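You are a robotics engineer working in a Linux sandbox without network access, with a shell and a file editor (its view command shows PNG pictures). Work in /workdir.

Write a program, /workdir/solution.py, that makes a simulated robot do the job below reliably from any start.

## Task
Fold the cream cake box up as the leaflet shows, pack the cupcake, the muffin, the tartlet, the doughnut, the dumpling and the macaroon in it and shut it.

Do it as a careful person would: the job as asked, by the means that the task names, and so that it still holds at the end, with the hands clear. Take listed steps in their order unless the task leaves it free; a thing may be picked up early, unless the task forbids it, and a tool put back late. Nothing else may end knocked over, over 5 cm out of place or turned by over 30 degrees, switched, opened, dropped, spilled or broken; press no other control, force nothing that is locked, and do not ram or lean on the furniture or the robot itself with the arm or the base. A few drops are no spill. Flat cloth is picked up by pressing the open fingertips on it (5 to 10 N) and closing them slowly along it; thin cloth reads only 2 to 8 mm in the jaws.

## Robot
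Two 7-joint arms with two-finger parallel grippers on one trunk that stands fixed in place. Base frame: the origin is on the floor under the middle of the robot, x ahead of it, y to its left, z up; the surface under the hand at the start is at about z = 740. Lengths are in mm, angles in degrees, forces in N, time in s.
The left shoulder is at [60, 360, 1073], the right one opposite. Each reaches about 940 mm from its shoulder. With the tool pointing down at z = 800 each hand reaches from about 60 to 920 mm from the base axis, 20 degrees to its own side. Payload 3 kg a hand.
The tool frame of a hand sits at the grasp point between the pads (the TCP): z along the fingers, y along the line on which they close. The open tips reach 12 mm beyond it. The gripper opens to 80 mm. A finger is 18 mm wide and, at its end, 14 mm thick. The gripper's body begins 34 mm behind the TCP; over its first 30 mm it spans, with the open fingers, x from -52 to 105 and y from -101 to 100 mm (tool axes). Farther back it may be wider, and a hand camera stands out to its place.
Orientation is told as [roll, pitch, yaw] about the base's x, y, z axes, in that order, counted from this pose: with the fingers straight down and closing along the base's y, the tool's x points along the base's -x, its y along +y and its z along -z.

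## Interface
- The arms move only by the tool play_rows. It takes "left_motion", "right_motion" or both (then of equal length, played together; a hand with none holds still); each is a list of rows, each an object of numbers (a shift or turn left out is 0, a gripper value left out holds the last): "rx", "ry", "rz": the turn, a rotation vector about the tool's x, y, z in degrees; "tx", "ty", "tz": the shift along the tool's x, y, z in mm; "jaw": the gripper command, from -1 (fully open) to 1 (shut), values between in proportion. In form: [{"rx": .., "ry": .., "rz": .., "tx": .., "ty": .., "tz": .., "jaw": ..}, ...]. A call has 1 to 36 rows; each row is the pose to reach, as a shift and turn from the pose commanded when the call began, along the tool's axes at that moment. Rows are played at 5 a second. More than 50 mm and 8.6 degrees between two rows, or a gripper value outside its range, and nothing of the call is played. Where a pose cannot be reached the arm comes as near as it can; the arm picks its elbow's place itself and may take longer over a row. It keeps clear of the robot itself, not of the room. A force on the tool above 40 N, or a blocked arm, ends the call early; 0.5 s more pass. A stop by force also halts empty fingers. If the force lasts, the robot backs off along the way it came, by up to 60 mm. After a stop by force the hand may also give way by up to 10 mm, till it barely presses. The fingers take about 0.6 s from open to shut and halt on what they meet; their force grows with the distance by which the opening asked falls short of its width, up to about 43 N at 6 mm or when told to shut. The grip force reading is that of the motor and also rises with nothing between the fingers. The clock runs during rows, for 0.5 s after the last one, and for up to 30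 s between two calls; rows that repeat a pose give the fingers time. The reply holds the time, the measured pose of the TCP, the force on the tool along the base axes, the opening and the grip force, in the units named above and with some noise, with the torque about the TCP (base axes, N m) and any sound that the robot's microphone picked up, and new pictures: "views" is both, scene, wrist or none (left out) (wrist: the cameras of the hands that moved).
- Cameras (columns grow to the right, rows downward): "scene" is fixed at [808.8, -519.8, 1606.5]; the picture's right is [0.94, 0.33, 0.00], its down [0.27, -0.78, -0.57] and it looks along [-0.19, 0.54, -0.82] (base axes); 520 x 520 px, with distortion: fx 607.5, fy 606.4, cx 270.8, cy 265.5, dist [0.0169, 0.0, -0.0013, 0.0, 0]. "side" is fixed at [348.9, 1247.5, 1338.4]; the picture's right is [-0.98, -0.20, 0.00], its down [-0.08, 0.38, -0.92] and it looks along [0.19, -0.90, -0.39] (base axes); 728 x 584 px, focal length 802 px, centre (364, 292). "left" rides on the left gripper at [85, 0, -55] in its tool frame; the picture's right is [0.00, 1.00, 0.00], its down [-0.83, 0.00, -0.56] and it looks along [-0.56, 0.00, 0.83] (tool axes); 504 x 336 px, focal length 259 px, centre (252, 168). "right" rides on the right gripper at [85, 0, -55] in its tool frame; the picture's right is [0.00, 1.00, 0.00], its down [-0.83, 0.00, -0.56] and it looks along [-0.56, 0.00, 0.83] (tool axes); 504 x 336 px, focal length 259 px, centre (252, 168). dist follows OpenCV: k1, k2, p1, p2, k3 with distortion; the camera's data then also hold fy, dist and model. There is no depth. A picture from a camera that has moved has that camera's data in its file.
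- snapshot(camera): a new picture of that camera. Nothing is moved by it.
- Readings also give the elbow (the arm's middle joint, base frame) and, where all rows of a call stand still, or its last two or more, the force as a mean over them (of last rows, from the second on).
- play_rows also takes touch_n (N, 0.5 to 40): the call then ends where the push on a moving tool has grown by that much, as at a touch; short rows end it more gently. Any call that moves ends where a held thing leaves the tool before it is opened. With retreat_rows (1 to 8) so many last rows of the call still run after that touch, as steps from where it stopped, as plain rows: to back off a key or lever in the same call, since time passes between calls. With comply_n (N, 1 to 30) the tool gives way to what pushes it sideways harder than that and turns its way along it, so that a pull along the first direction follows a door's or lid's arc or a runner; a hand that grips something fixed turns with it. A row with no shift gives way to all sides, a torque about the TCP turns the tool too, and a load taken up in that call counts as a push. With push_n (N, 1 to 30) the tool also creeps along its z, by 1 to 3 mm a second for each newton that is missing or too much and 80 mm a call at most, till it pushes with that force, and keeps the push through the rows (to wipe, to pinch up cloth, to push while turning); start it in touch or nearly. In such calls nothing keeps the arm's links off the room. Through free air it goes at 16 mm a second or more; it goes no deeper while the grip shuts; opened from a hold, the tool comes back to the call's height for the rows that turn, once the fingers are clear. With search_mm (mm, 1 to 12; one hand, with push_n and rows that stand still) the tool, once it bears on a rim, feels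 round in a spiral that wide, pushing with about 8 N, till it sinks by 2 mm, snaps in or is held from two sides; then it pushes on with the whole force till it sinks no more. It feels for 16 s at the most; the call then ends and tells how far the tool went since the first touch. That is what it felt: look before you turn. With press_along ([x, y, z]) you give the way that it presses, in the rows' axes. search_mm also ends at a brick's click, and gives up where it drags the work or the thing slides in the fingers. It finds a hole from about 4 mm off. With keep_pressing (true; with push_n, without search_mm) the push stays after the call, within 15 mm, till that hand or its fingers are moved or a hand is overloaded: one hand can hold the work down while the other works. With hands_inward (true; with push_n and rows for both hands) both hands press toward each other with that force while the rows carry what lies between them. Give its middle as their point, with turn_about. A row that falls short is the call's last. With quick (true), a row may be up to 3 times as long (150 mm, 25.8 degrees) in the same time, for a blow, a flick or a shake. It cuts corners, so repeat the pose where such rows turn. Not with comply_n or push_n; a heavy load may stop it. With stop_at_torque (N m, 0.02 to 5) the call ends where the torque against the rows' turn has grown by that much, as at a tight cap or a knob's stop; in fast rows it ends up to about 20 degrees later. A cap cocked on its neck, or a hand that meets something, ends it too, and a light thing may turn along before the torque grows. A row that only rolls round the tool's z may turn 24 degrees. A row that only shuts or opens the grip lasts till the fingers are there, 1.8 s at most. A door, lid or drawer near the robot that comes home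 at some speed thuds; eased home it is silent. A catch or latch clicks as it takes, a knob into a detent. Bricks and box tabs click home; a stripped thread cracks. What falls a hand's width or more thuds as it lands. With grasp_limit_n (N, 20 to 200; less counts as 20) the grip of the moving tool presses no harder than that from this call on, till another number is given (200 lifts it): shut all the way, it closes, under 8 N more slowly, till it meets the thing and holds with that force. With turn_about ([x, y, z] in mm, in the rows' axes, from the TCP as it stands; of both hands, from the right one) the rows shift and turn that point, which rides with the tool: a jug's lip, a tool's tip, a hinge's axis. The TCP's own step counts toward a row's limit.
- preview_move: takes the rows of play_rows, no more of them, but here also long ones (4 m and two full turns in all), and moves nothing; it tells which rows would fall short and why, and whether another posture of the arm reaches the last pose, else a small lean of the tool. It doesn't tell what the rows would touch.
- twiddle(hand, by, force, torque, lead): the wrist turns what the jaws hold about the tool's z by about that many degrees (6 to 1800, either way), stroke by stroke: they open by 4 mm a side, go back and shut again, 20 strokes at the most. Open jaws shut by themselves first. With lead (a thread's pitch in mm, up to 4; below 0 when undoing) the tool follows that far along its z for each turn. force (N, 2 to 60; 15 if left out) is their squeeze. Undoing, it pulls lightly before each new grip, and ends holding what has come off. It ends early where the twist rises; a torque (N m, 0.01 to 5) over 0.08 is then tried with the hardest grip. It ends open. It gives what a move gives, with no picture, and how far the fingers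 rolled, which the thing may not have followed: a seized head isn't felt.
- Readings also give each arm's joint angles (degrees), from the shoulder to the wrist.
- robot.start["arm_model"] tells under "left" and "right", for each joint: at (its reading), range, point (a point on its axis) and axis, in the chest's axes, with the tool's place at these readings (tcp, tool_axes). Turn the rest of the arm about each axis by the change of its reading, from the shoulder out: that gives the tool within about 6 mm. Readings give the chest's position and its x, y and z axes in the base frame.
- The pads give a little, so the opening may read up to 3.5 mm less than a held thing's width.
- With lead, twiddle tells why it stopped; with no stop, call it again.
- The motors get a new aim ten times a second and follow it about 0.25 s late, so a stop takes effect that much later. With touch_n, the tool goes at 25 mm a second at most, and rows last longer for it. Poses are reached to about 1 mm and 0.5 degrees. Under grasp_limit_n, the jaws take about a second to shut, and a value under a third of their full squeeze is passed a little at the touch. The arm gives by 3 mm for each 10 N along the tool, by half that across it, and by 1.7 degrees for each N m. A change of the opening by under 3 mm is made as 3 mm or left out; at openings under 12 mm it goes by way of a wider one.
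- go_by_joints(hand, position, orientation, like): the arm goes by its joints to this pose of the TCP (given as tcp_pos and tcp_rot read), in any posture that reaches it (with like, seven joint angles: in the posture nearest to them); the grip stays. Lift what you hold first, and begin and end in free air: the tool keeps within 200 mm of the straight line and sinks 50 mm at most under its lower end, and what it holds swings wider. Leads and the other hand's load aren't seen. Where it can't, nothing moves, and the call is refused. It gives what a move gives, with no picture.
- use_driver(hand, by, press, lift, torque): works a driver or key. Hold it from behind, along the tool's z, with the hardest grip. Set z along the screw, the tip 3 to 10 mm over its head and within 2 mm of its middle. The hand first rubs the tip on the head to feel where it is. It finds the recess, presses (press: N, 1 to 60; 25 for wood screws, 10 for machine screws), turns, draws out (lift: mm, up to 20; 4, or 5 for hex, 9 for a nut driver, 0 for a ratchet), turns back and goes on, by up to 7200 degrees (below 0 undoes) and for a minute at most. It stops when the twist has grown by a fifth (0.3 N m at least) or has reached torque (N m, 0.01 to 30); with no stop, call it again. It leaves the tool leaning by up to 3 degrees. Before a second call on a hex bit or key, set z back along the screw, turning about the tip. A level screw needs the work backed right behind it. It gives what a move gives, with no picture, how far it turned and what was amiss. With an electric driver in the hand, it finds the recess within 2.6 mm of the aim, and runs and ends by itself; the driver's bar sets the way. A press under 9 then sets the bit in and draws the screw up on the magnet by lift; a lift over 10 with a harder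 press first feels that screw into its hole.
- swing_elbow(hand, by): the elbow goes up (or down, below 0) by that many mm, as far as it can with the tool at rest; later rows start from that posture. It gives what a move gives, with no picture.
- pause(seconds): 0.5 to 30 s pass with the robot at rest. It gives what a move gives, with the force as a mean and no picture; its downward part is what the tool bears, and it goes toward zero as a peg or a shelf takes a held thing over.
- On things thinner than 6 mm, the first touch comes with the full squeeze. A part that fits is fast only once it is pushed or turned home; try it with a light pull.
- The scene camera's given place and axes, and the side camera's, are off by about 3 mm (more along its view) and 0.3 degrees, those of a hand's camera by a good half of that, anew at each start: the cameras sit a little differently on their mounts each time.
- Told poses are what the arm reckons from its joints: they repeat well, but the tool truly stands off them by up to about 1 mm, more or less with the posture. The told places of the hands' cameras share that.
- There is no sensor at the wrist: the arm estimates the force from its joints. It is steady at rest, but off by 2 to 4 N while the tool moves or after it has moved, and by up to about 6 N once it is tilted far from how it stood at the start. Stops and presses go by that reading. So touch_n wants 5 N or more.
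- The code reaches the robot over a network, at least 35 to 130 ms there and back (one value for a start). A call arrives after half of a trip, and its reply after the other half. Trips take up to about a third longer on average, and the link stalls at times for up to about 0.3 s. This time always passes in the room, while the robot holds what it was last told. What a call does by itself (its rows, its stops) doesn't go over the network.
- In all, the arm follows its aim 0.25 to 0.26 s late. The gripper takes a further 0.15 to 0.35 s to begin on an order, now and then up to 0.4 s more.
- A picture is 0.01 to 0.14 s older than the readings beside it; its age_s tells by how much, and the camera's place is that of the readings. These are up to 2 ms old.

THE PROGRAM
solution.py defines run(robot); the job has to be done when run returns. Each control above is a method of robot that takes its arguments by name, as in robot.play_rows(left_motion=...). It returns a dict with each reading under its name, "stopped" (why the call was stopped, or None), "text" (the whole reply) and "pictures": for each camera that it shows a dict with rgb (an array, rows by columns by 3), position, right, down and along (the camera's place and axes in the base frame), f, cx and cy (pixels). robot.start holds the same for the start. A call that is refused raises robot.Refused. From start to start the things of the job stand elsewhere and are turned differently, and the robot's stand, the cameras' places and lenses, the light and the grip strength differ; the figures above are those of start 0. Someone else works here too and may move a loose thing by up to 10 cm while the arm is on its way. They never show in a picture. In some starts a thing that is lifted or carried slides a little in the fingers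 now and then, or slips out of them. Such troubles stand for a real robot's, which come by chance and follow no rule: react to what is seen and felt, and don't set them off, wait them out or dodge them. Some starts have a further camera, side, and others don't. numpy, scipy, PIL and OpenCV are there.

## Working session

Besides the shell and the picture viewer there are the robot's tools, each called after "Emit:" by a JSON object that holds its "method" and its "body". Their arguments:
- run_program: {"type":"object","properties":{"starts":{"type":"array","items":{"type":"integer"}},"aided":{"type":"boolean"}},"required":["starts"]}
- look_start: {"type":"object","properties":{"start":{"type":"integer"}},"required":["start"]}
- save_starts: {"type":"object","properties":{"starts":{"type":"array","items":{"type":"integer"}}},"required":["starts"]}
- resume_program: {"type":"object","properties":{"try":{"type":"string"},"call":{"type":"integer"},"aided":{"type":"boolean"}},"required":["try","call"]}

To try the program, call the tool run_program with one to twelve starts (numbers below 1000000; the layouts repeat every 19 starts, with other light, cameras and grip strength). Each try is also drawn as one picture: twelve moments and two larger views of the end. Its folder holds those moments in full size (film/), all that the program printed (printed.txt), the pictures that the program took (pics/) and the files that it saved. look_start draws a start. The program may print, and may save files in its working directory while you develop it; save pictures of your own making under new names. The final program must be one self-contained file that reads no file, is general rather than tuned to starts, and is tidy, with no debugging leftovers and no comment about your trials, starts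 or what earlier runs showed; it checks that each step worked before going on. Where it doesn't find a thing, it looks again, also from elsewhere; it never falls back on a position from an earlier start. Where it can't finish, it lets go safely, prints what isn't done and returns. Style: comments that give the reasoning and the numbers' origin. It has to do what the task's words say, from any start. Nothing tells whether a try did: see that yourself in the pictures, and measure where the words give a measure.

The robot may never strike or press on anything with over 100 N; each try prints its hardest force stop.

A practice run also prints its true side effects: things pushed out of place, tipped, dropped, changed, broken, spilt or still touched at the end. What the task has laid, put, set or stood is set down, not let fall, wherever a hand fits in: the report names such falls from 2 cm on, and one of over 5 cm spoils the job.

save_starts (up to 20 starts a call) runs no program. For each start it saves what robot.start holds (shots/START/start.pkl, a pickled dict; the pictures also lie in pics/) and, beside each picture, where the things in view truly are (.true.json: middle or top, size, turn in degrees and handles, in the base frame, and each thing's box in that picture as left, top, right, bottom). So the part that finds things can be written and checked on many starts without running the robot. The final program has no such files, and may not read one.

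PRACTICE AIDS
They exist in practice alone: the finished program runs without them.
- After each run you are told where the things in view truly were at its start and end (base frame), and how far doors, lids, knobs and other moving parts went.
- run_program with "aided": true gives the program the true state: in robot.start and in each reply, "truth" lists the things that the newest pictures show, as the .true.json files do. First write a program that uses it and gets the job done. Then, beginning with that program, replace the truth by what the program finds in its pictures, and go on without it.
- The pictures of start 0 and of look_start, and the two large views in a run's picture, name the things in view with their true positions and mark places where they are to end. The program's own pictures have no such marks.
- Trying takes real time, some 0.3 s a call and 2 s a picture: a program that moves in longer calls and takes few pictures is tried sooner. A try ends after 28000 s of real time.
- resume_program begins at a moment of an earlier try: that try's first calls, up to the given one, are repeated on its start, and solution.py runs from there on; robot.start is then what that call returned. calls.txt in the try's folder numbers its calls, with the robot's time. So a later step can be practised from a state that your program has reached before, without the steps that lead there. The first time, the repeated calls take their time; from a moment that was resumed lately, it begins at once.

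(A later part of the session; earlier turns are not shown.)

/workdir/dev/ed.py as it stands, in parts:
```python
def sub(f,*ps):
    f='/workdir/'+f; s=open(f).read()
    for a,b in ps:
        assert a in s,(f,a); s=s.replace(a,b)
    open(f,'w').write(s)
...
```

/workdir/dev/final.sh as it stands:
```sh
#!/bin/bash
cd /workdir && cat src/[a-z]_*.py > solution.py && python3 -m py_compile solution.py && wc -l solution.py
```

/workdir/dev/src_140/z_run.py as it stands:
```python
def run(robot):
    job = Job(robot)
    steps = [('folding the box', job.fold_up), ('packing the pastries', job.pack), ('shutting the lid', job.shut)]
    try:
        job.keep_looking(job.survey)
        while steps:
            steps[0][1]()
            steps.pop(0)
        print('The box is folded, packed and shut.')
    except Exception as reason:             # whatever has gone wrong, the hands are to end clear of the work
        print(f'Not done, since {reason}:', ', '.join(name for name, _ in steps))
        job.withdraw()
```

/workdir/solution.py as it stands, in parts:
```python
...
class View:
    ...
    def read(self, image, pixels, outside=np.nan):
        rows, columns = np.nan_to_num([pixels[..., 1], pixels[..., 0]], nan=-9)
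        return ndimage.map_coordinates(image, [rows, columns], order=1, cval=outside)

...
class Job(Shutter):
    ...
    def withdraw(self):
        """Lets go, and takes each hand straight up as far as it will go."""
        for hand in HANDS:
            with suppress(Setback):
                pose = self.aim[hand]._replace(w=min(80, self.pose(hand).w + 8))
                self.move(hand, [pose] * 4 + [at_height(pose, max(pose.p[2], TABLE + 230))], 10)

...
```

View /workdir/dev/a.png

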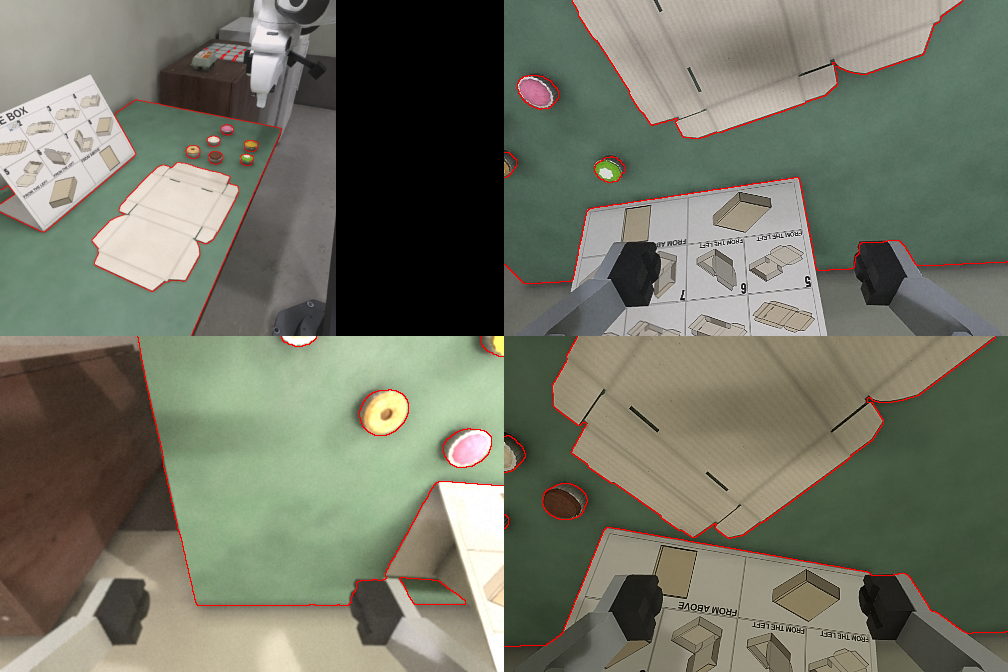

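```bash
cd /workdir && cat > dev/e.py <<'E'
exec(open('/workdir/dev/ed.py').read())
sub('src/z_run.py',("        job.withdraw()","    job.withdraw()"))
E
python3 dev/e.py; dev/final.sh; tail -13 solution.py
```

```text
1848 solution.py

def run(robot):
    job = Job(robot)
    steps = [('folding the box', job.fold_up), ('packing the pastries', job.pack), ('shutting the lid', job.shut)]
    try:
        job.keep_looking(job.survey)
        while steps:
            steps[0][1]()
            steps.pop(0)
        print('The box is folded, packed and shut.')
    except Exception as reason:             # whatever has gone wrong, the hands are to end clear of the work
        print(f'Not done, since {reason}:', ', '.join(name for name, _ in steps))
    job.withdraw()
```

Emit:
{"method": "run_program", "body": {"starts": [405,410,413,414,422,423,425,440,453,454,455,458]}}

```text
start 405: the program ran to its end; ended at 1488 s after 921 calls; force stops 0; side effects: none; picture: runs/145_start405/film.png
truly, at the start (base frame, mm): cream cake box middle [501.0, 270.0, 741.0], turned -22.0 degrees; cupcake middle [459.0, -41.0, 754.0], turned 129.0 degrees; cream cake box inside top [501.0, 272.0, 743.0], turned -22.0 degrees; muffin middle [471.0, -146.0, 755.0], turned 15.0 degrees; tartlet middle [559.0, 18.0, 752.0], turned -137.0 degrees; doughnut middle [638.0, -84.0, 754.0], turned -11.0 degrees; dumpling middle [680.0, 31.0, 755.0], turned -80.0 degrees; macaroon middle [550.0, -185.0, 755.0], turned 46.0 degrees; cream cake box left side middle [389.0, 315.0, 741.0], turned to 0.0 degrees (shut 90.0, open 0.0); cream cake box front wall middle [464.0, 179.0, 741.0], turned to -0.0 degrees (shut 90.0, open 0.0); cream cake box back wall middle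 [537.0, 361.0, 741.0], turned to -0.0 degrees (shut 90.0, open 0.0); cream cake box wall top middle [455.0, 156.0, 741.0], turned to -0.0 degrees (shut 90.0, open 0.0); cream cake box left front ear middle [352.0, 222.0, 741.0], turned to -0.0 degrees (shut 90.0, open 0.0); cream cake box left back ear middle [425.0, 406.0, 741.0], turned to 0.0 degrees (shut 90.0, open 0.0); cream cake box inner wall middle [446.0, 133.0, 741.0], turned to 0.0 degrees (shut 90.0, open 0.0); cream cake box right side middle [613.0, 225.0, 741.0], turned to 0.0 degrees (shut 90.0, open 0.0)
truly, at the end (base frame, mm): cream cake box middle [490.0, 190.0, 741.0], turned -7.0 degrees; cupcake middle [547.0, 215.0, 757.0], turned 129.0 degrees; cream cake box inside top [490.0, 192.0, 743.0], turned -7.0 degrees; muffin middle [539.0, 160.0, 758.0], turned 16.0 degrees; tartlet middle [491.0, 221.0, 755.0], turned -137.0 degrees; doughnut middle [486.0, 168.0, 757.0], turned -11.0 degrees; dumpling middle [438.0, 229.0, 758.0], turned -81.0 degrees; macaroon middle [433.0, 175.0, 758.0], turned 47.0 degrees; cream cake box back wall middle [499.0, 267.0, 763.0], turned to 88.0 degrees (shut 90.0, open 0.0); cream cake box left back ear middle [424.0, 272.0, 763.0], turned to 89.4 degrees (shut 90.0, open 0.0); cream cake box right back ear middle [573.0, 254.0, 763.0], turned to 89.4 degrees (shut 90.0, open 0.0); cream cake box wall top middle [482.0, 117.0, 785.0], turned to 85.2 degrees (shut 90.0, open 0.0); cream cake box lid middle [491.0, 196.0, 781.0], turned to 94.6 degrees (shut 90.0, open 0.0); cream cake box front wall middle [481.0, 114.0, 763.0], turned to 89.3 degrees (shut 90.0, open 0.0); cream cake box inner wall middle [482.0, 121.0, 764.0], turned to 93.9 degrees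 (shut 90.0, open 0.0); cream cake box right front ear middle [553.0, 109.0, 763.0], turned to 89.5 degrees (shut 90.0, open 0.0)
truly, parts that move: cream cake box left side turns from 90 (shut) to 0 (open) degrees: 0 at the start, -0.1 to 153 on the way, 89.5 at the end; cream cake box front wall turns from 90 (shut) to 0 (open) degrees: -0 at the start, -0 to 90.6 on the way, 89.3 at the end; cream cake box back wall turns from 90 (shut) to 0 (open) degrees: -0 at the start, -0.1 to 90.6 on the way, 88 at the end; cream cake box wall top turns from 90 (shut) to 0 (open) degrees: -0 at the start, -0 to 98.5 on the way, 85.2 at the end; cream cake box left front ear turns from 90 (shut) to 0 (open) degrees: -0 at the start, -53.9 to 127.4 on the way, 89.5 at the end; cream cake box left back ear turns from 90 (shut) to 0 (open) degrees: 0 at the start, -53.8 to 143.1 on the way, 89.4 at the end; cream cake box inner wall turns from 90 (shut) to 0 (open) degrees: 0 at the start, -1.4 to 108.7 on the way, 93.9 at the end; cream cake box right side turns from 90 (shut) to 0 (open) degrees: 0 at the start, 0 to 150.7 on the way, 89.5 at the end
Setback: the hands found no room at the front wall
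The box is folded, packed and shut.

start 410: the program ran to its end; ended at 1479 s after 810 calls; force stops 0; side effects: none; picture: runs/145_start410/film.png
truly, at the start (base frame, mm): cream cake box middle [644.0, 217.0, 741.0], turned -1.0 degrees; cupcake middle [617.0, -25.0, 754.0], turned -24.0 degrees; cream cake box inside top [644.0, 219.0, 743.0], turned -1.0 degrees; muffin middle [699.0, -113.0, 755.0], turned -17.0 degrees; tartlet middle [734.0, -22.0, 752.0], turned 41.0 degrees; doughnut middle [691.0, -238.0, 754.0], turned -2.0 degrees; dumpling middle [807.0, -197.0, 755.0], turned -13.0 degrees; macaroon middle [787.0, -117.0, 755.0], turned -7.0 degrees; cream cake box left side middle [524.0, 220.0, 741.0], turned to 0.0 degrees (shut 90.0, open 0.0); cream cake box left front ear middle [521.0, 120.0, 741.0], turned to -0.0 degrees (shut 90.0, open 0.0); cream cake box left back ear middle [526.0, 318.0, 741.0], turned to 0.0 degrees (shut 90.0, open 0.0); cream cake box front wall middle [642.0, 119.0, 741.0], turned to -0.0 degrees (shut 90.0, open 0.0); cream cake box wall top middle [641.0, 94.0, 741.0], turned to -0.0 degrees (shut 90.0, open 0.0); cream cake box back wall middle [647.0, 315.0, 741.0], turned to -0.0 degrees (shut 90.0, open 0.0); cream cake box inner wall middle [641.0, 70.0, 741.0], turned to 0.0 degrees (shut 90.0, open 0.0); cream cake box right side middle [765.0, 214.0, 741.0], turned to 0.0 degrees (shut 90.0, open 0.0)
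truly, at the end (base frame, mm): cream cake box middle [610.0, 148.0, 741.0], turned -9.0 degrees; cupcake middle [615.0, 180.0, 757.0], turned -24.0 degrees; cream cake box inside top [610.0, 149.0, 743.0], turned -9.0 degrees; muffin middle [560.0, 187.0, 758.0], turned -17.0 degrees; tartlet middle [666.0, 168.0, 755.0], turned 41.0 degrees; doughnut middle [554.0, 136.0, 757.0], turned -2.0 degrees; dumpling middle [656.0, 120.0, 758.0], turned -13.0 degrees; macaroon middle [607.0, 128.0, 758.0], turned -7.0 degrees; cream cake box back wall middle [622.0, 224.0, 763.0], turned to 89.1 degrees (shut 90.0, open 0.0); cream cake box left back ear middle [548.0, 232.0, 763.0], turned to 89.5 degrees (shut 90.0, open 0.0); cream cake box right back ear middle [695.0, 208.0, 763.0], turned to 89.5 degrees (shut 90.0, open 0.0); cream cake box wall top middle [598.0, 75.0, 785.0], turned to 83.3 degrees (shut 90.0, open 0.0); cream cake box lid middle [611.0, 153.0, 781.0], turned to 93.6 degrees (shut 90.0, open 0.0); cream cake box front wall middle [598.0, 72.0, 763.0], turned to 89.3 degrees (shut 90.0, open 0.0); cream cake box right front ear middle [670.0, 64.0, 763.0], turned to 89.5 degrees (shut 90.0, open 0.0); cream cake box inner wall middle [599.0, 79.0, 764.0], turned to 95.7 degrees (shut 90.0, open 0.0)
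truly, parts that move: cream cake box left side turns from 90 (shut) to 0 (open) degrees: 0 at the start, 0 to 146.2 on the way, 89.4 at the end; cream cake box left front ear turns from 90 (shut) to 0 (open) degrees: -0 at the start, -8.1 to 127.3 on the way, 89.5 at the end; cream cake box left back ear turns from 90 (shut) to 0 (open) degrees: 0 at the start, -23.4 to 140 on the way, 89.5 at the end; cream cake box front wall turns from 90 (shut) to 0 (open) degrees: -0 at the start, -0 to 90 on the way, 89.3 at the end; cream cake box wall top turns from 90 (shut) to 0 (open) degrees: -0 at the start, -0 to 98.5 on the way, 83.3 at the end; cream cake box back wall turns from 90 (shut) to 0 (open) degrees: -0 at the start, -0.5 to 90.6 on the way, 89.1 at the end; cream cake box inner wall turns from 90 (shut) to 0 (open) degrees: 0 at the start, -1.4 to 105.7 on the way, 95.7 at the end; cream cake box right side turns from 90 (shut) to 0 (open) degrees: 0 at the start, 0 to 146.6 on the way, 89.4 at the end
Setback: the hands found no room at the right front ear
The box is folded, packed and shut.

start 413: the program ran to its end; ended at 1746 s after 1037 calls; force stops 2, the hardest at 40 N; side effects: none; picture: runs/145_start413/film.png
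truly, at the start (base frame, mm): cream cake box middle [567.0, 172.0, 741.0], turned 3.0 degrees; cupcake middle [723.0, -107.0, 754.0], turned -77.0 degrees; cream cake box inside top [567.0, 174.0, 743.0], turned 3.0 degrees; muffin middle [495.0, -281.0, 755.0], turned 79.0 degrees; tartlet middle [444.0, -150.0, 752.0], turned -165.0 degrees; doughnut middle [585.0, -93.0, 754.0], turned 6.0 degrees; dumpling middle [447.0, -23.0, 755.0], turned 49.0 degrees; macaroon middle [602.0, -317.0, 755.0], turned -95.0 degrees; cream cake box left side middle [447.0, 166.0, 741.0], turned to 0.0 degrees (shut 90.0, open 0.0); cream cake box front wall middle [573.0, 74.0, 741.0], turned to -0.0 degrees (shut 90.0, open 0.0); cream cake box left front ear middle [452.0, 65.0, 741.0], turned to -0.0 degrees (shut 90.0, open 0.0); cream cake box wall top middle [574.0, 49.0, 741.0], turned to -0.0 degrees (shut 90.0, open 0.0); cream cake box back wall middle [562.0, 270.0, 741.0], turned to -0.0 degrees (shut 90.0, open 0.0); cream cake box left back ear middle [442.0, 263.0, 741.0], turned to 0.0 degrees (shut 90.0, open 0.0); cream cake box inner wall middle [575.0, 25.0, 741.0], turned to 0.0 degrees (shut 90.0, open 0.0); cream cake box right side middle [688.0, 178.0, 741.0], turned to 0.0 degrees (shut 90.0, open 0.0)
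truly, at the end (base frame, mm): cream cake box middle [522.0, 190.0, 741.0], turned -5.0 degrees; cupcake middle [522.0, 171.0, 757.0], turned -70.0 degrees; cream cake box inside top [522.0, 192.0, 743.0], turned -5.0 degrees; muffin middle [570.0, 165.0, 758.0], turned 82.0 degrees; tartlet middle [469.0, 227.0, 755.0], turned -165.0 degrees; doughnut middle [577.0, 218.0, 757.0], turned 6.0 degrees; dumpling middle [524.0, 226.0, 758.0], turned 49.0 degrees; macaroon middle [465.0, 176.0, 758.0], turned -95.0 degrees; cream cake box back wall middle [528.0, 268.0, 763.0], turned to 87.2 degrees (shut 90.0, open 0.0); cream cake box right back ear middle [602.0, 258.0, 763.0], turned to 89.5 degrees (shut 90.0, open 0.0); cream cake box left back ear middle [453.0, 270.0, 763.0], turned to 89.5 degrees (shut 90.0, open 0.0); cream cake box wall top middle [516.0, 117.0, 785.0], turned to 84.1 degrees (shut 90.0, open 0.0); cream cake box lid middle [522.0, 197.0, 781.0], turned to 95.4 degrees (shut 90.0, open 0.0); cream cake box front wall middle [515.0, 114.0, 763.0], turned to 89.3 degrees (shut 90.0, open 0.0); cream cake box inner wall middle [516.0, 121.0, 764.0], turned to 94.9 degrees (shut 90.0, open 0.0); cream cake box right front ear middle [588.0, 111.0, 763.0], turned to 89.5 degrees (shut 90.0, open 0.0)
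truly, parts that move: cream cake box left side turns from 90 (shut) to 0 (open) degrees: 0 at the start, -0.1 to 148.9 on the way, 89.6 at the end; cream cake box front wall turns from 90 (shut) to 0 (open) degrees: -0 at the start, -0 to 91.7 on the way, 89.3 at the end; cream cake box left front ear turns from 90 (shut) to 0 (open) degrees: -0 at the start, -37.8 to 130 on the way, 89.5 at the end; cream cake box wall top turns from 90 (shut) to 0 (open) degrees: -0 at the start, -0.1 to 98.4 on the way, 84.1 at the end; cream cake box back wall turns from 90 (shut) to 0 (open) degrees: -0 at the start, -0.1 to 90.6 on the way, 87.2 at the end; cream cake box left back ear turns from 90 (shut) to 0 (open) degrees: 0 at the start, -37.7 to 140.1 on the way, 89.5 at the end; cream cake box inner wall turns from 90 (shut) to 0 (open) degrees: 0 at the start, -1.4 to 107.2 on the way, 94.9 at the end; cream cake box right side turns from 90 (shut) to 0 (open) degrees: 0 at the start, 0 to 144.4 on the way, 89.6 at the end
Setback: stopped in row 10 (left hand): the force on the tool passed its limit at 40 N (the readings are from after the stop); the commanded pose is now the measured one
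Setback: stopped in row 10 (left hand): the force on the tool passed its limit at 40 N (the readings are from after the stop); the commanded pose is now the measured one
Setback: the pastry has been moved
The box is folded, packed and shut.

start 414: the program ran to its end; ended at 1323 s after 770 calls; force stops 0; side effects: none; picture: runs/145_start414/film.png
truly, at the start (base frame, mm): cream cake box middle [577.0, 132.0, 741.0], turned -4.0 degrees; cupcake middle [392.0, -119.0, 754.0], turned -174.0 degrees; cream cake box inside top [577.0, 134.0, 743.0], turned -4.0 degrees; muffin middle [470.0, -335.0, 755.0], turned 161.0 degrees; tartlet middle [564.0, -170.0, 752.0], turned 108.0 degrees; doughnut middle [685.0, -154.0, 754.0], turned 4.0 degrees; dumpling middle [441.0, -253.0, 755.0], turned -90.0 degrees; macaroon middle [471.0, -87.0, 755.0], turned -44.0 degrees; cream cake box back wall middle [583.0, 230.0, 741.0], turned to -0.0 degrees (shut 90.0, open 0.0); cream cake box left back ear middle [463.0, 237.0, 741.0], turned to 0.0 degrees (shut 90.0, open 0.0); cream cake box left side middle [456.0, 140.0, 741.0], turned to 0.0 degrees (shut 90.0, open 0.0); cream cake box lid middle [590.0, 323.0, 741.0], turned to 0.0 degrees (shut 90.0, open 0.0); cream cake box left lid wing middle [479.0, 333.0, 741.0], turned to 0.0 degrees (shut 90.0, open 0.0); cream cake box front wall middle [570.0, 34.0, 741.0], turned to -0.0 degrees (shut 90.0, open 0.0); cream cake box left front ear middle [450.0, 40.0, 741.0], turned to -0.0 degrees (shut 90.0, open 0.0); cream cake box right back ear middle [703.0, 221.0, 741.0], turned to 0.0 degrees (shut 90.0, open 0.0)
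truly, at the end (base frame, mm): cream cake box middle [527.0, 152.0, 741.0], turned -7.0 degrees; cupcake middle [588.0, 177.0, 757.0], turned -174.0 degrees; cream cake box inside top [528.0, 154.0, 743.0], turned -7.0 degrees; muffin middle [471.0, 137.0, 758.0], turned 161.0 degrees; tartlet middle [476.0, 190.0, 755.0], turned 107.0 degrees; doughnut middle [525.0, 131.0, 757.0], turned 5.0 degrees; dumpling middle [576.0, 125.0, 758.0], turned -91.0 degrees; macaroon middle [533.0, 187.0, 758.0], turned -44.0 degrees; cream cake box back wall middle [537.0, 229.0, 763.0], turned to 87.2 degrees (shut 90.0, open 0.0); cream cake box left back ear middle [463.0, 234.0, 763.0], turned to 89.5 degrees (shut 90.0, open 0.0); cream cake box right back ear middle [611.0, 216.0, 763.0], turned to 89.4 degrees (shut 90.0, open 0.0); cream cake box wall top middle [518.0, 79.0, 785.0], turned to 86.1 degrees (shut 90.0, open 0.0); cream cake box lid middle [528.0, 159.0, 782.0], turned to 95.0 degrees (shut 90.0, open 0.0); cream cake box front wall middle [518.0, 76.0, 763.0], turned to 89.3 degrees (shut 90.0, open 0.0); cream cake box inner wall middle [519.0, 83.0, 764.0], turned to 92.9 degrees (shut 90.0, open 0.0); cream cake box right front ear middle [590.0, 70.0, 763.0], turned to 89.5 degrees (shut 90.0, open 0.0)
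truly, parts that move: cream cake box back wall turns from 90 (shut) to 0 (open) degrees: -0 at the start, -0.1 to 90.6 on the way, 87.2 at the end; cream cake box left back ear turns from 90 (shut) to 0 (open) degrees: 0 at the start, -56.2 to 141.9 on the way, 89.5 at the end; cream cake box left side turns from 90 (shut) to 0 (open) degrees: 0 at the start, -0.1 to 153.8 on the way, 89.6 at the end; cream cake box lid turns from 90 (shut) to 0 (open) degrees: 0 at the start, -2.4 to 95 on the way, 95 at the end; cream cake box left lid wing turns from 90 (shut) to 0 (open) degrees: 0 at the start, 0 to 158.4 on the way, 89.4 at the end; cream cake box front wall turns from 90 (shut) to 0 (open) degrees: -0 at the start, -0.1 to 90.6 on the way, 89.3 at the end; cream cake box left front ear turns from 90 (shut) to 0 (open) degrees: -0 at the start, -56.3 to 129.7 on the way, 89.5 at the end; cream cake box right back ear turns from 90 (shut) to 0 (open) degrees: 0 at the start, -44.2 to 139.2 on the way, 89.4 at the end
Setback: the box seems to have been moved
The box is folded, packed and shut.

start 422: the program ran to its end; ended at 1735 s after 1077 calls; force stops 5, the hardest at 51 N; side effects: none; picture: runs/145_start422/film.png
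truly, at the start (base frame, mm): cream cake box middle [584.0, 150.0, 741.0], turned 0.0 degrees; cupcake middle [466.0, -120.0, 754.0], turned 124.0 degrees; cream cake box inside top [584.0, 152.0, 743.0], turned 0.0 degrees; muffin middle [565.0, -83.0, 755.0], turned 15.0 degrees; tartlet middle [477.0, -211.0, 752.0], turned -88.0 degrees; doughnut middle [648.0, -83.0, 754.0], turned 21.0 degrees; dumpling middle [593.0, -291.0, 755.0], turned -113.0 degrees; macaroon middle [612.0, -189.0, 755.0], turned -29.0 degrees; cream cake box left front ear middle [463.0, 51.0, 741.0], turned to -0.0 degrees (shut 90.0, open 0.0); cream cake box left side middle [463.0, 151.0, 741.0], turned to 0.0 degrees (shut 90.0, open 0.0); cream cake box inner wall middle [583.0, 3.0, 741.0], turned to 0.0 degrees (shut 90.0, open 0.0); cream cake box front wall middle [583.0, 52.0, 741.0], turned to -0.0 degrees (shut 90.0, open 0.0); cream cake box wall top middle [583.0, 27.0, 741.0], turned to -0.0 degrees (shut 90.0, open 0.0); cream cake box left back ear middle [464.0, 249.0, 741.0], turned to 0.0 degrees (shut 90.0, open 0.0); cream cake box back wall middle [584.0, 249.0, 741.0], turned to -0.0 degrees (shut 90.0, open 0.0); cream cake box left lid wing middle [474.0, 345.0, 741.0], turned to 0.0 degrees (shut 90.0, open 0.0)
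truly, at the end (base frame, mm): cream cake box middle [513.0, -6.0, 741.0], turned -9.0 degrees; cupcake middle [461.0, 32.0, 757.0], turned 125.0 degrees; cream cake box inside top [513.0, -4.0, 743.0], turned -9.0 degrees; muffin middle [515.0, 24.0, 758.0], turned 16.0 degrees; tartlet middle [558.0, -39.0, 755.0], turned -88.0 degrees; doughnut middle [571.0, 15.0, 757.0], turned 22.0 degrees; dumpling middle [459.0, -21.0, 758.0], turned -113.0 degrees; macaroon middle [508.0, -27.0, 758.0], turned -29.0 degrees; cream cake box lid flap middle [541.0, 172.0, 908.0], turned to 52.0 degrees (shut 90.0, open 0.0); cream cake box lid middle [535.0, 138.0, 832.0], turned to 9.8 degrees (shut 90.0, open 0.0); cream cake box left lid wing middle [440.0, 141.0, 844.0], turned to 89.0 degrees (shut 90.0, open 0.0); cream cake box wall top middle [501.0, -79.0, 785.0], turned to 83.0 degrees (shut 90.0, open 0.0); cream cake box right lid wing middle [632.0, 112.0, 843.0], turned to 72.2 degrees (shut 90.0, open 0.0); cream cake box front wall middle [501.0, -82.0, 763.0], turned to 89.4 degrees (shut 90.0, open 0.0); cream cake box right front ear middle [573.0, -90.0, 764.0], turned to 89.9 degrees (shut 90.0, open 0.0); cream cake box inner wall middle [502.0, -75.0, 764.0], turned to 96.0 degrees (shut 90.0, open 0.0)
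truly, parts that move: cream cake box left front ear turns from 90 (shut) to 0 (open) degrees: -0 at the start, -58.7 to 129.4 on the way, 89.5 at the end; cream cake box left side turns from 90 (shut) to 0 (open) degrees: 0 at the start, -0.1 to 154.5 on the way, 88.7 at the end; cream cake box inner wall turns from 90 (shut) to 0 (open) degrees: 0 at the start, -1.4 to 107.1 on the way, 96 at the end; cream cake box front wall turns from 90 (shut) to 0 (open) degrees: -0 at the start, -0 to 90.6 on the way, 89.4 at the end; cream cake box wall top turns from 90 (shut) to 0 (open) degrees: -0 at the start, -0 to 98.5 on the way, 83 at the end; cream cake box left back ear turns from 90 (shut) to 0 (open) degrees: 0 at the start, -58.6 to 139.9 on the way, 90.9 at the end; cream cake box back wall turns from 90 (shut) to 0 (open) degrees: -0 at the start, -0.9 to 90.7 on the way, 90.5 at the end; cream cake box left lid wing turns from 90 (shut) to 0 (open) degrees: 0 at the start, 0 to 157.9 on the way, 89 at the end
Setback: a pose was out of reach
Setback: stopped in row 5 (left hand): the force on the tool passed its limit at 40 N (the readings are from after the stop); the commanded pose is now the measured one
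Setback: a pose was out of reach
Looking again: the arms were in a tangle
Setback: stopped in row 4 (left hand): the force on the tool passed its limit at 44 N (the readings are from after the stop); the commanded pose is now the measured one
Setback: stopped in row 4 (left hand): the force on the tool passed its limit at 51 N (the readings are from after the stop); the commanded pose is now the measured one
Setback: stopped in row 4 (left hand): the force on the tool passed its limit at 48 N (the readings are from after the stop); the commanded pose is now the measured one
Setback: stopped in row 4 (left hand): the force on the tool passed its limit at 49 N (the readings are from after the stop); the commanded pose is now the measured one
Not done, since the lid does not stay shut: shutting the lid

start 423: the program ran to its end; ended at 1448 s after 825 calls; force stops 0; side effects: none; picture: runs/145_start423/film.png
truly, at the start (base frame, mm): cream cake box middle [465.0, 131.0, 741.0], turned -8.0 degrees; cupcake middle [354.0, -88.0, 754.0], turned 126.0 degrees; cream cake box inside top [465.0, 133.0, 743.0], turned -8.0 degrees; muffin middle [445.0, -232.0, 755.0], turned 104.0 degrees; tartlet middle [650.0, -258.0, 752.0], turned 85.0 degrees; doughnut middle [609.0, -63.0, 754.0], turned -55.0 degrees; dumpling middle [468.0, -137.0, 755.0], turned -26.0 degrees; macaroon middle [605.0, -163.0, 755.0], turned 9.0 degrees; leaflet middle [769.0, 194.0, 873.0], turned -94.0 degrees; cream cake box right back ear middle [598.0, 211.0, 741.0], turned to 0.0 degrees (shut 90.0, open 0.0); cream cake box right lid wing middle [602.0, 308.0, 741.0], turned to 0.0 degrees (shut 90.0, open 0.0); cream cake box right side middle [584.0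, 114.0, 741.0], turned to 0.0 degrees (shut 90.0, open 0.0); cream cake box back wall middle [479.0, 229.0, 741.0], turned to -0.0 degrees (shut 90.0, open 0.0); cream cake box lid middle [492.0, 321.0, 741.0], turned to 0.0 degrees (shut 90.0, open 0.0); cream cake box lid flap middle [504.0, 409.0, 741.0], turned to 0.0 degrees (shut 90.0, open 0.0); cream cake box right front ear middle [570.0, 15.0, 741.0], turned to -0.0 degrees (shut 90.0, open 0.0)
truly, at the end (base frame, mm): cream cake box middle [460.0, 151.0, 741.0], turned -7.0 degrees; cupcake middle [464.0, 184.0, 757.0], turned 126.0 degrees; cream cake box inside top [461.0, 153.0, 743.0], turned -7.0 degrees; muffin middle [510.0, 123.0, 758.0], turned 104.0 degrees; tartlet middle [405.0, 137.0, 755.0], turned 85.0 degrees; doughnut middle [521.0, 176.0, 757.0], turned -54.0 degrees; dumpling middle [411.0, 191.0, 758.0], turned -25.0 degrees; macaroon middle [459.0, 132.0, 758.0], turned 9.0 degrees; cream cake box back wall middle [470.0, 228.0, 763.0], turned to 87.5 degrees (shut 90.0, open 0.0); cream cake box right back ear middle [543.0, 215.0, 763.0], turned to 89.4 degrees (shut 90.0, open 0.0); cream cake box left back ear middle [395.0, 233.0, 763.0], turned to 89.4 degrees (shut 90.0, open 0.0); cream cake box wall top middle [452.0, 78.0, 785.0], turned to 86.9 degrees (shut 90.0, open 0.0); cream cake box lid middle [461.0, 158.0, 781.0], turned to 95.1 degrees (shut 90.0, open 0.0); cream cake box front wall middle [451.0, 75.0, 763.0], turned to 89.3 degrees (shut 90.0, open 0.0); cream cake box inner wall middle [452.0, 82.0, 764.0], turned to 92.1 degrees (shut 90.0, open 0.0); cream cake box right front ear middle [523.0, 69.0, 763.0], turned to 89.5 degrees (shut 90.0, open 0.0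)
truly, parts that move: cream cake box right back ear turns from 90 (shut) to 0 (open) degrees: 0 at the start, -27.9 to 142.4 on the way, 89.4 at the end; cream cake box right lid wing turns from 90 (shut) to 0 (open) degrees: 0 at the start, -0.1 to 152.6 on the way, 87.5 at the end; cream cake box right side turns from 90 (shut) to 0 (open) degrees: 0 at the start, 0 to 146.4 on the way, 89.6 at the end; cream cake box back wall turns from 90 (shut) to 0 (open) degrees: -0 at the start, -0 to 90.6 on the way, 87.5 at the end; cream cake box lid turns from 90 (shut) to 0 (open) degrees: 0 at the start, -2.3 to 95.1 on the way, 95.1 at the end; cream cake box lid flap turns from 90 (shut) to 0 (open) degrees: 0 at the start, -1.3 to 111.7 on the way, 84.5 at the end; cream cake box right front ear turns from 90 (shut) to 0 (open) degrees: -0 at the start, -27.9 to 129.1 on the way, 89.5 at the end; cream cake box left back ear turns from 90 (shut) to 0 (open) degrees: 0 at the start, -58.7 to 149.1 on the way, 89.4 at the end
Looking again: a pose was out of reach
Looking again: the arms were in a tangle
The box is folded, packed and shut.

start 425: the program ran to its end; ended at 1463 s after 824 calls; force stops 3, the hardest at 40 N; side effects: none; picture: runs/145_start425/film.png
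truly, at the start (base frame, mm): cream cake box middle [522.0, 244.0, 741.0], turned 43.0 degrees; cupcake middle [667.0, -93.0, 754.0], turned -30.0 degrees; cream cake box inside top [521.0, 246.0, 743.0], turned 43.0 degrees; muffin middle [632.0, 32.0, 755.0], turned 93.0 degrees; tartlet middle [407.0, 65.0, 752.0], turned 75.0 degrees; doughnut middle [481.0, -40.0, 754.0], turned 144.0 degrees; dumpling middle [573.0, -198.0, 755.0], turned 93.0 degrees; macaroon middle [563.0, -18.0, 755.0], turned -63.0 degrees; cream cake box back wall middle [455.0, 316.0, 741.0], turned to -0.0 degrees (shut 90.0, open 0.0); cream cake box right side middle [610.0, 327.0, 741.0], turned to 0.0 degrees (shut 90.0, open 0.0); cream cake box right back ear middle [543.0, 398.0, 741.0], turned to 0.0 degrees (shut 90.0, open 0.0); cream cake box front wall middle [589.0, 173.0, 741.0], turned to -0.0 degrees (shut 90.0, open 0.0); cream cake box wall top middle [606.0, 155.0, 741.0], turned to -0.0 degrees (shut 90.0, open 0.0); cream cake box right front ear middle [678.0, 254.0, 741.0], turned to -0.0 degrees (shut 90.0, open 0.0); cream cake box left side middle [434.0, 162.0, 741.0], turned to 0.0 degrees (shut 90.0, open 0.0); cream cake box left back ear middle [367.0, 233.0, 741.0], turned to 0.0 degrees (shut 90.0, open 0.0)
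truly, at the end (base frame, mm): cream cake box middle [491.0, 220.0, 741.0], turned -1.0 degrees; cupcake middle [541.0, 197.0, 757.0], turned -30.0 degrees; cream cake box inside top [491.0, 221.0, 743.0], turned -1.0 degrees; muffin middle [545.0, 250.0, 758.0], turned 94.0 degrees; tartlet middle [492.0, 252.0, 755.0], turned 75.0 degrees; doughnut middle [487.0, 197.0, 757.0], turned 144.0 degrees; dumpling middle [431.0, 200.0, 758.0], turned 92.0 degrees; macaroon middle [434.0, 252.0, 758.0], turned -63.0 degrees; cream cake box back wall middle [492.0, 297.0, 763.0], turned to 87.6 degrees (shut 90.0, open 0.0); cream cake box left back ear middle [418.0, 295.0, 763.0], turned to 89.4 degrees (shut 90.0, open 0.0); cream cake box right back ear middle [567.0, 292.0, 763.0], turned to 89.4 degrees (shut 90.0, open 0.0); cream cake box wall top middle [489.0, 146.0, 785.0], turned to 82.9 degrees (shut 90.0, open 0.0); cream cake box lid middle [491.0, 226.0, 782.0], turned to 94.5 degrees (shut 90.0, open 0.0); cream cake box front wall middle [489.0, 143.0, 763.0], turned to 89.4 degrees (shut 90.0, open 0.0); cream cake box inner wall middle [489.0, 150.0, 764.0], turned to 96.1 degrees (shut 90.0, open 0.0); cream cake box lid flap middle [489.0, 154.0, 762.0], turned to 85.2 degrees (shut 90.0, open 0.0)
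truly, parts that move: cream cake box back wall turns from 90 (shut) to 0 (open) degrees: -0 at the start, -0.3 to 90.6 on the way, 87.6 at the end; cream cake box right side turns from 90 (shut) to 0 (open) degrees: 0 at the start, 0 to 153.3 on the way, 89.5 at the end; cream cake box right back ear turns from 90 (shut) to 0 (open) degrees: 0 at the start, -54.2 to 140.4 on the way, 89.4 at the end; cream cake box front wall turns from 90 (shut) to 0 (open) degrees: -0 at the start, -0.1 to 90.5 on the way, 89.4 at the end; cream cake box wall top turns from 90 (shut) to 0 (open) degrees: -0 at the start, -0 to 98.1 on the way, 82.9 at the end; cream cake box right front ear turns from 90 (shut) to 0 (open) degrees: -0 at the start, -54.2 to 128.2 on the way, 89.5 at the end; cream cake box left side turns from 90 (shut) to 0 (open) degrees: 0 at the start, 0 to 148.6 on the way, 89.5 at the end; cream cake box left back ear turns from 90 (shut) to 0 (open) degrees: 0 at the start, -29.5 to 140.1 on the way, 89.4 at the end
Setback: stopped in row 8 (left hand): the force on the tool passed its limit at 40 N (the readings are from after the stop); the commanded pose is now the measured one
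Setback: stopped in row 24 (left hand): the force on the tool passed its limit at 40 N (the readings are from after the stop); the commanded pose is now the measured one
Setback: stopped in row 10 (left hand): the force on the tool passed its limit at 40 N (the readings are from after the stop); the commanded pose is now the measured one
The box is folded, packed and shut.

start 440: the program ran to its end; ended at 1369 s after 799 calls; force stops 1, the hardest at 40 N; side effects: none; picture: runs/145_start440/film.png
truly, at the start (base frame, mm): cream cake box middle [700.0, 170.0, 741.0], turned -16.0 degrees; cupcake middle [646.0, -133.0, 754.0], turned 88.0 degrees; cream cake box inside top [700.0, 172.0, 743.0], turned -16.0 degrees; muffin middle [528.0, -93.0, 755.0], turned 71.0 degrees; tartlet middle [565.0, -221.0, 752.0], turned -165.0 degrees; doughnut middle [800.0, -245.0, 754.0], turned -129.0 degrees; dumpling middle [624.0, -60.0, 755.0], turned 104.0 degrees; macaroon middle [769.0, -102.0, 755.0], turned 109.0 degrees; cream cake box left side middle [584.0, 204.0, 741.0], turned to 0.0 degrees (shut 90.0, open 0.0); cream cake box left front ear middle [556.0, 108.0, 741.0], turned to -0.0 degrees (shut 90.0, open 0.0); cream cake box left back ear middle [612.0, 298.0, 741.0], turned to 0.0 degrees (shut 90.0, open 0.0); cream cake box front wall middle [672.0, 76.0, 741.0], turned to -0.0 degrees (shut 90.0, open 0.0); cream cake box left lid wing middle [648.0, 388.0, 741.0], turned to 0.0 degrees (shut 90.0, open 0.0); cream cake box wall top middle [665.0, 52.0, 741.0], turned to -0.0 degrees (shut 90.0, open 0.0); cream cake box back wall middle [728.0, 264.0, 741.0], turned to -0.0 degrees (shut 90.0, open 0.0); cream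 cake box inner wall middle [658.0, 29.0, 741.0], turned to 0.0 degrees (shut 90.0, open 0.0)
truly, at the end (base frame, mm): cream cake box middle [637.0, 100.0, 741.0], turned -10.0 degrees; cupcake middle [587.0, 140.0, 757.0], turned 89.0 degrees; cream cake box inside top [637.0, 101.0, 743.0], turned -10.0 degrees; muffin middle [693.0, 120.0, 758.0], turned 70.0 degrees; tartlet middle [683.0, 69.0, 755.0], turned -165.0 degrees; doughnut middle [577.0, 87.0, 757.0], turned -130.0 degrees; dumpling middle [640.0, 132.0, 758.0], turned 105.0 degrees; macaroon middle [631.0, 80.0, 758.0], turned 110.0 degrees; cream cake box back wall middle [651.0, 176.0, 763.0], turned to 87.2 degrees (shut 90.0, open 0.0); cream cake box left back ear middle [577.0, 185.0, 763.0], turned to 89.3 degrees (shut 90.0, open 0.0); cream cake box right back ear middle [724.0, 158.0, 763.0], turned to 89.3 degrees (shut 90.0, open 0.0); cream cake box wall top middle [624.0, 27.0, 785.0], turned to 85.4 degrees (shut 90.0, open 0.0); cream cake box lid middle [638.0, 106.0, 782.0], turned to 95.0 degrees (shut 90.0, open 0.0); cream cake box front wall middle [623.0, 24.0, 763.0], turned to 89.3 degrees (shut 90.0, open 0.0); cream cake box right front ear middle [694.0, 14.0, 763.0], turned to 89.5 degrees (shut 90.0, open 0.0); cream cake box inner wall middle [624.0, 31.0, 764.0], turned to 93.7 degrees (shut 90.0, open 0.0)
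truly, parts that move: cream cake box left side turns from 90 (shut) to 0 (open) degrees: 0 at the start, 0 to 151 on the way, 89.5 at the end; cream cake box left front ear turns from 90 (shut) to 0 (open) degrees: -0 at the start, -38.6 to 129.7 on the way, 89.5 at the end; cream cake box left back ear turns from 90 (shut) to 0 (open) degrees: 0 at the start, -39.1 to 143.2 on the way, 89.3 at the end; cream cake box front wall turns from 90 (shut) to 0 (open) degrees: -0 at the start, -0 to 90.2 on the way, 89.3 at the end; cream cake box left lid wing turns from 90 (shut) to 0 (open) degrees: 0 at the start, 0 to 159.6 on the way, 89.1 at the end; cream cake box wall top turns from 90 (shut) to 0 (open) degrees: -0 at the start, -0 to 98.5 on the way, 85.4 at the end; cream cake box back wall turns from 90 (shut) to 0 (open) degrees: -0 at the start, -0.1 to 90.6 on the way, 87.2 at the end; cream cake box inner wall turns from 90 (shut) to 0 (open) degrees: 0 at the start, -1.4 to 103.8 on the way, 93.7 at the end
Setback: stopped in row 10 (left hand): the force on the tool passed its limit at 40 N (the readings are from after the stop); the commanded pose is now the measured one
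The box is folded, packed and shut.

start 453: the program ran to its end; ended at 1415 s after 834 calls; force stops 0; side effects: none; picture: runs/145_start453/film.png
truly, at the start (base frame, mm): cream cake box middle [598.0, 219.0, 741.0], turned -15.0 degrees; cupcake middle [643.0, -127.0, 754.0], turned -86.0 degrees; cream cake box inside top [599.0, 221.0, 743.0], turned -15.0 degrees; muffin middle [464.0, -98.0, 755.0], turned 34.0 degrees; tartlet middle [564.0, -64.0, 752.0], turned 127.0 degrees; doughnut middle [585.0, -289.0, 754.0], turned -158.0 degrees; dumpling middle [439.0, -2.0, 755.0], turned -129.0 degrees; macaroon middle [531.0, -195.0, 755.0], turned 70.0 degrees; cream cake box front wall middle [572.0, 124.0, 741.0], turned to -0.0 degrees (shut 90.0, open 0.0); cream cake box left side middle [482.0, 251.0, 741.0], turned to 0.0 degrees (shut 90.0, open 0.0); cream cake box wall top middle [565.0, 100.0, 741.0], turned to -0.0 degrees (shut 90.0, open 0.0); cream cake box left front ear middle [455.0, 154.0, 741.0], turned to -0.0 degrees (shut 90.0, open 0.0); cream cake box inner wall middle [559.0, 77.0, 741.0], turned to 0.0 degrees (shut 90.0, open 0.0); cream cake box back wall middle [624.0, 314.0, 741.0], turned to -0.0 degrees (shut 90.0, open 0.0); cream cake box left back ear middle [508.0, 345.0, 741.0], turned to 0.0 degrees (shut 90.0, open 0.0); cream cake box right side middle [714.0, 187.0, 741.0], turned to 0.0 degrees (shut 90.0, open 0.0)
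truly, at the end (base frame, mm): cream cake box middle [558.0, 149.0, 741.0], turned -11.0 degrees; cupcake middle [553.0, 130.0, 757.0], turned -85.0 degrees; cream cake box inside top [558.0, 151.0, 743.0], turned -11.0 degrees; muffin middle [510.0, 192.0, 758.0], turned 33.0 degrees; tartlet middle [615.0, 170.0, 755.0], turned 94.0 degrees; doughnut middle [503.0, 138.0, 757.0], turned -159.0 degrees; dumpling middle [563.0, 183.0, 758.0], turned -130.0 degrees; macaroon middle [603.0, 119.0, 758.0], turned 70.0 degrees; cream cake box back wall middle [573.0, 226.0, 763.0], turned to 87.2 degrees (shut 90.0, open 0.0); cream cake box left back ear middle [499.0, 236.0, 763.0], turned to 89.5 degrees (shut 90.0, open 0.0); cream cake box right back ear middle [646.0, 207.0, 763.0], turned to 89.4 degrees (shut 90.0, open 0.0); cream cake box wall top middle [543.0, 77.0, 785.0], turned to 85.1 degrees (shut 90.0, open 0.0); cream cake box lid middle [559.0, 156.0, 782.0], turned to 95.0 degrees (shut 90.0, open 0.0); cream cake box right front ear middle [614.0, 63.0, 763.0], turned to 89.5 degrees (shut 90.0, open 0.0); cream cake box front wall middle [543.0, 74.0, 763.0], turned to 89.3 degrees (shut 90.0, open 0.0); cream cake box inner wall middle [544.0, 81.0, 764.0], turned to 93.9 degrees (shut 90.0, open 0.0)
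truly, parts that move: cream cake box front wall turns from 90 (shut) to 0 (open) degrees: -0 at the start, -0.1 to 90.6 on the way, 89.3 at the end; cream cake box left side turns from 90 (shut) to 0 (open) degrees: 0 at the start, 0 to 152.8 on the way, 89.6 at the end; cream cake box wall top turns from 90 (shut) to 0 (open) degrees: -0 at the start, -0 to 98.5 on the way, 85.1 at the end; cream cake box left front ear turns from 90 (shut) to 0 (open) degrees: -0 at the start, -45.2 to 127.7 on the way, 89.5 at the end; cream cake box inner wall turns from 90 (shut) to 0 (open) degrees: 0 at the start, -1.5 to 102.3 on the way, 93.9 at the end; cream cake box back wall turns from 90 (shut) to 0 (open) degrees: -0 at the start, -0.1 to 90.6 on the way, 87.2 at the end; cream cake box left back ear turns from 90 (shut) to 0 (open) degrees: 0 at the start, -45.7 to 142.1 on the way, 89.5 at the end; cream cake box right side turns from 90 (shut) to 0 (open) degrees: 0 at the start, 0 to 144.8 on the way, 89.5 at the end
Setback: the pastry has been moved
The box is folded, packed and shut.

start 454: the program ran to its end; ended at 1451 s after 1058 calls; force stops 0; side effects: none; picture: runs/145_start454/film.png
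truly, at the start (base frame, mm): cream cake box middle [511.0, 198.0, 741.0], turned -24.0 degrees; cupcake middle [442.0, -11.0, 754.0], turned 152.0 degrees; cream cake box inside top [511.0, 200.0, 743.0], turned -24.0 degrees; muffin middle [583.0, -163.0, 755.0], turned 16.0 degrees; tartlet middle [620.0, -23.0, 752.0], turned -39.0 degrees; doughnut middle [417.0, -118.0, 754.0], turned -134.0 degrees; dumpling middle [597.0, -240.0, 755.0], turned 65.0 degrees; macaroon middle [729.0, -95.0, 755.0], turned 49.0 degrees; cream cake box back wall middle [550.0, 288.0, 741.0], turned to -0.0 degrees (shut 90.0, open 0.0); cream cake box lid middle [587.0, 374.0, 741.0], turned to 0.0 degrees (shut 90.0, open 0.0); cream cake box right lid wing middle [690.0, 332.0, 741.0], turned to 0.0 degrees (shut 90.0, open 0.0); cream cake box right back ear middle [660.0, 240.0, 741.0], turned to 0.0 degrees (shut 90.0, open 0.0); cream cake box lid flap middle [623.0, 455.0, 741.0], turned to 0.0 degrees (shut 90.0, open 0.0); cream cake box right side middle [621.0, 150.0, 741.0], turned to 0.0 degrees (shut 90.0, open 0.0); cream cake box left lid wing middle [487.0, 421.0, 741.0], turned to 0.0 degrees (shut 90.0, open 0.0); cream cake box left back ear middle [439.0, 336.0, 741.0], turned to 0.0 degrees (shut 90.0, open 0.0)
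truly, at the end (base frame, mm): cream cake box middle [539.0, 219.0, 741.0], turned -7.0 degrees; cupcake middle [540.0, 253.0, 757.0], turned 153.0 degrees; cream cake box inside top [539.0, 220.0, 743.0], turned -7.0 degrees; muffin middle [586.0, 193.0, 758.0], turned 17.0 degrees; tartlet middle [594.0, 242.0, 755.0], turned -40.0 degrees; doughnut middle [488.0, 257.0, 757.0], turned -134.0 degrees; dumpling middle [481.0, 206.0, 758.0], turned 65.0 degrees; macaroon middle [537.0, 198.0, 758.0], turned 50.0 degrees; cream cake box back wall middle [549.0, 296.0, 763.0], turned to 87.3 degrees (shut 90.0, open 0.0); cream cake box left back ear middle [474.0, 301.0, 763.0], turned to 89.5 degrees (shut 90.0, open 0.0); cream cake box right back ear middle [622.0, 283.0, 763.0], turned to 89.5 degrees (shut 90.0, open 0.0); cream cake box wall top middle [530.0, 146.0, 785.0], turned to 84.6 degrees (shut 90.0, open 0.0); cream cake box lid middle [540.0, 226.0, 781.0], turned to 95.4 degrees (shut 90.0, open 0.0); cream cake box front wall middle [530.0, 142.0, 763.0], turned to 89.3 degrees (shut 90.0, open 0.0); cream cake box inner wall middle [531.0, 150.0, 764.0], turned to 94.4 degrees (shut 90.0, open 0.0); cream cake box right front ear middle [602.0, 137.0, 763.0], turned to 89.5 degrees (shut 90.0, open 0.0)
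truly, parts that move: cream cake box back wall turns from 90 (shut) to 0 (open) degrees: -0 at the start, -0.1 to 90.6 on the way, 87.3 at the end; cream cake box lid turns from 90 (shut) to 0 (open) degrees: 0 at the start, -2 to 95.4 on the way, 95.4 at the end; cream cake box right lid wing turns from 90 (shut) to 0 (open) degrees: 0 at the start, 0 to 161.9 on the way, 93.8 at the end; cream cake box right back ear turns from 90 (shut) to 0 (open) degrees: 0 at the start, -32.7 to 138.7 on the way, 89.5 at the end; cream cake box lid flap turns from 90 (shut) to 0 (open) degrees: 0 at the start, 0 to 111.1 on the way, 84.2 at the end; cream cake box right side turns from 90 (shut) to 0 (open) degrees: 0 at the start, 0 to 147.8 on the way, 89.6 at the end; cream cake box left lid wing turns from 90 (shut) to 0 (open) degrees: 0 at the start, 0 to 163.9 on the way, 90.3 at the end; cream cake box left back ear turns from 90 (shut) to 0 (open) degrees: 0 at the start, -53.2 to 142 on the way, 89.5 at the end
Setback: the hands found no room at the left back ear
Setback: the box seems to have been moved
The box is folded, packed and shut.

start 455: the program ran to its end; ended at 1778 s after 997 calls; force stops 2, the hardest at 40 N; side effects: none; picture: runs/145_start455/film.png
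truly, at the start (base frame, mm): cream cake box middle [466.0, 209.0, 741.0], turned -11.0 degrees; cupcake middle [643.0, 1.0, 754.0], turned 47.0 degrees; cream cake box inside top [466.0, 210.0, 743.0], turned -11.0 degrees; muffin middle [426.0, -54.0, 755.0], turned 103.0 degrees; tartlet middle [548.0, -19.0, 752.0], turned 108.0 degrees; doughnut middle [443.0, -215.0, 754.0], turned -63.0 degrees; dumpling middle [632.0, -198.0, 755.0], turned 158.0 degrees; macaroon middle [546.0, -210.0, 755.0], turned -178.0 degrees; cream cake box right side middle [584.0, 186.0, 741.0], turned to 0.0 degrees (shut 90.0, open 0.0); cream cake box right back ear middle [602.0, 282.0, 741.0], turned to 0.0 degrees (shut 90.0, open 0.0); cream cake box back wall middle [484.0, 305.0, 741.0], turned to -0.0 degrees (shut 90.0, open 0.0); cream cake box right front ear middle [565.0, 87.0, 741.0], turned to -0.0 degrees (shut 90.0, open 0.0); cream cake box right lid wing middle [611.0, 378.0, 741.0], turned to 0.0 degrees (shut 90.0, open 0.0); leaflet middle [851.0, 203.0, 873.0], turned -107.0 degrees; cream cake box front wall middle [447.0, 112.0, 741.0], turned to -0.0 degrees (shut 90.0, open 0.0); cream cake box lid middle [502.0, 397.0, 741.0], turned to 0.0 degrees (shut 90.0, open 0.0)
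truly, at the end (base frame, mm): cream cake box middle [514.0, 198.0, 741.0], turned -15.0 degrees; cupcake middle [575.0, 216.0, 757.0], turned 47.0 degrees; cream cake box inside top [514.0, 200.0, 743.0], turned -15.0 degrees; muffin middle [469.0, 242.0, 758.0], turned 103.0 degrees; tartlet middle [523.0, 230.0, 755.0], turned 108.0 degrees; doughnut middle [457.0, 191.0, 757.0], turned -64.0 degrees; dumpling middle [558.0, 165.0, 758.0], turned 159.0 degrees; macaroon middle [507.0, 180.0, 758.0], turned -178.0 degrees; cream cake box back wall middle [535.0, 273.0, 763.0], turned to 87.2 degrees (shut 90.0, open 0.0); cream cake box left back ear middle [461.0, 289.0, 763.0], turned to 89.4 degrees (shut 90.0, open 0.0); cream cake box right back ear middle [606.0, 249.0, 763.0], turned to 89.4 degrees (shut 90.0, open 0.0); cream cake box wall top middle [494.0, 127.0, 785.0], turned to 83.4 degrees (shut 90.0, open 0.0); cream cake box lid middle [516.0, 205.0, 782.0], turned to 94.9 degrees (shut 90.0, open 0.0); cream cake box right front ear middle [564.0, 108.0, 763.0], turned to 89.5 degrees (shut 90.0, open 0.0); cream cake box front wall middle [493.0, 124.0, 763.0], turned to 89.3 degrees (shut 90.0, open 0.0); cream cake box inner wall middle [495.0, 131.0, 764.0], turned to 95.6 degrees (shut 90.0, open 0.0)
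truly, parts that move: cream cake box right side turns from 90 (shut) to 0 (open) degrees: 0 at the start, 0 to 147.3 on the way, 89.5 at the end; cream cake box right back ear turns from 90 (shut) to 0 (open) degrees: 0 at the start, -13.4 to 139.5 on the way, 89.4 at the end; cream cake box back wall turns from 90 (shut) to 0 (open) degrees: -0 at the start, -0.2 to 90.6 on the way, 87.2 at the end; cream cake box right front ear turns from 90 (shut) to 0 (open) degrees: -0 at the start, -30.8 to 128.3 on the way, 89.5 at the end; cream cake box right lid wing turns from 90 (shut) to 0 (open) degrees: 0 at the start, 0 to 162.6 on the way, 92.5 at the end; cream cake box front wall turns from 90 (shut) to 0 (open) degrees: -0 at the start, -0.1 to 90.6 on the way, 89.3 at the end; cream cake box lid turns from 90 (shut) to 0 (open) degrees: 0 at the start, -2.1 to 94.9 on the way, 94.9 at the end; cream cake box left back ear turns from 90 (shut) to 0 (open) degrees: 0 at the start, -54 to 141.5 on the way, 89.4 at the end
Setback: stopped in row 9 (left hand): the force on the tool passed its limit at 40 N (the readings are from after the stop); the commanded pose is now the measured one
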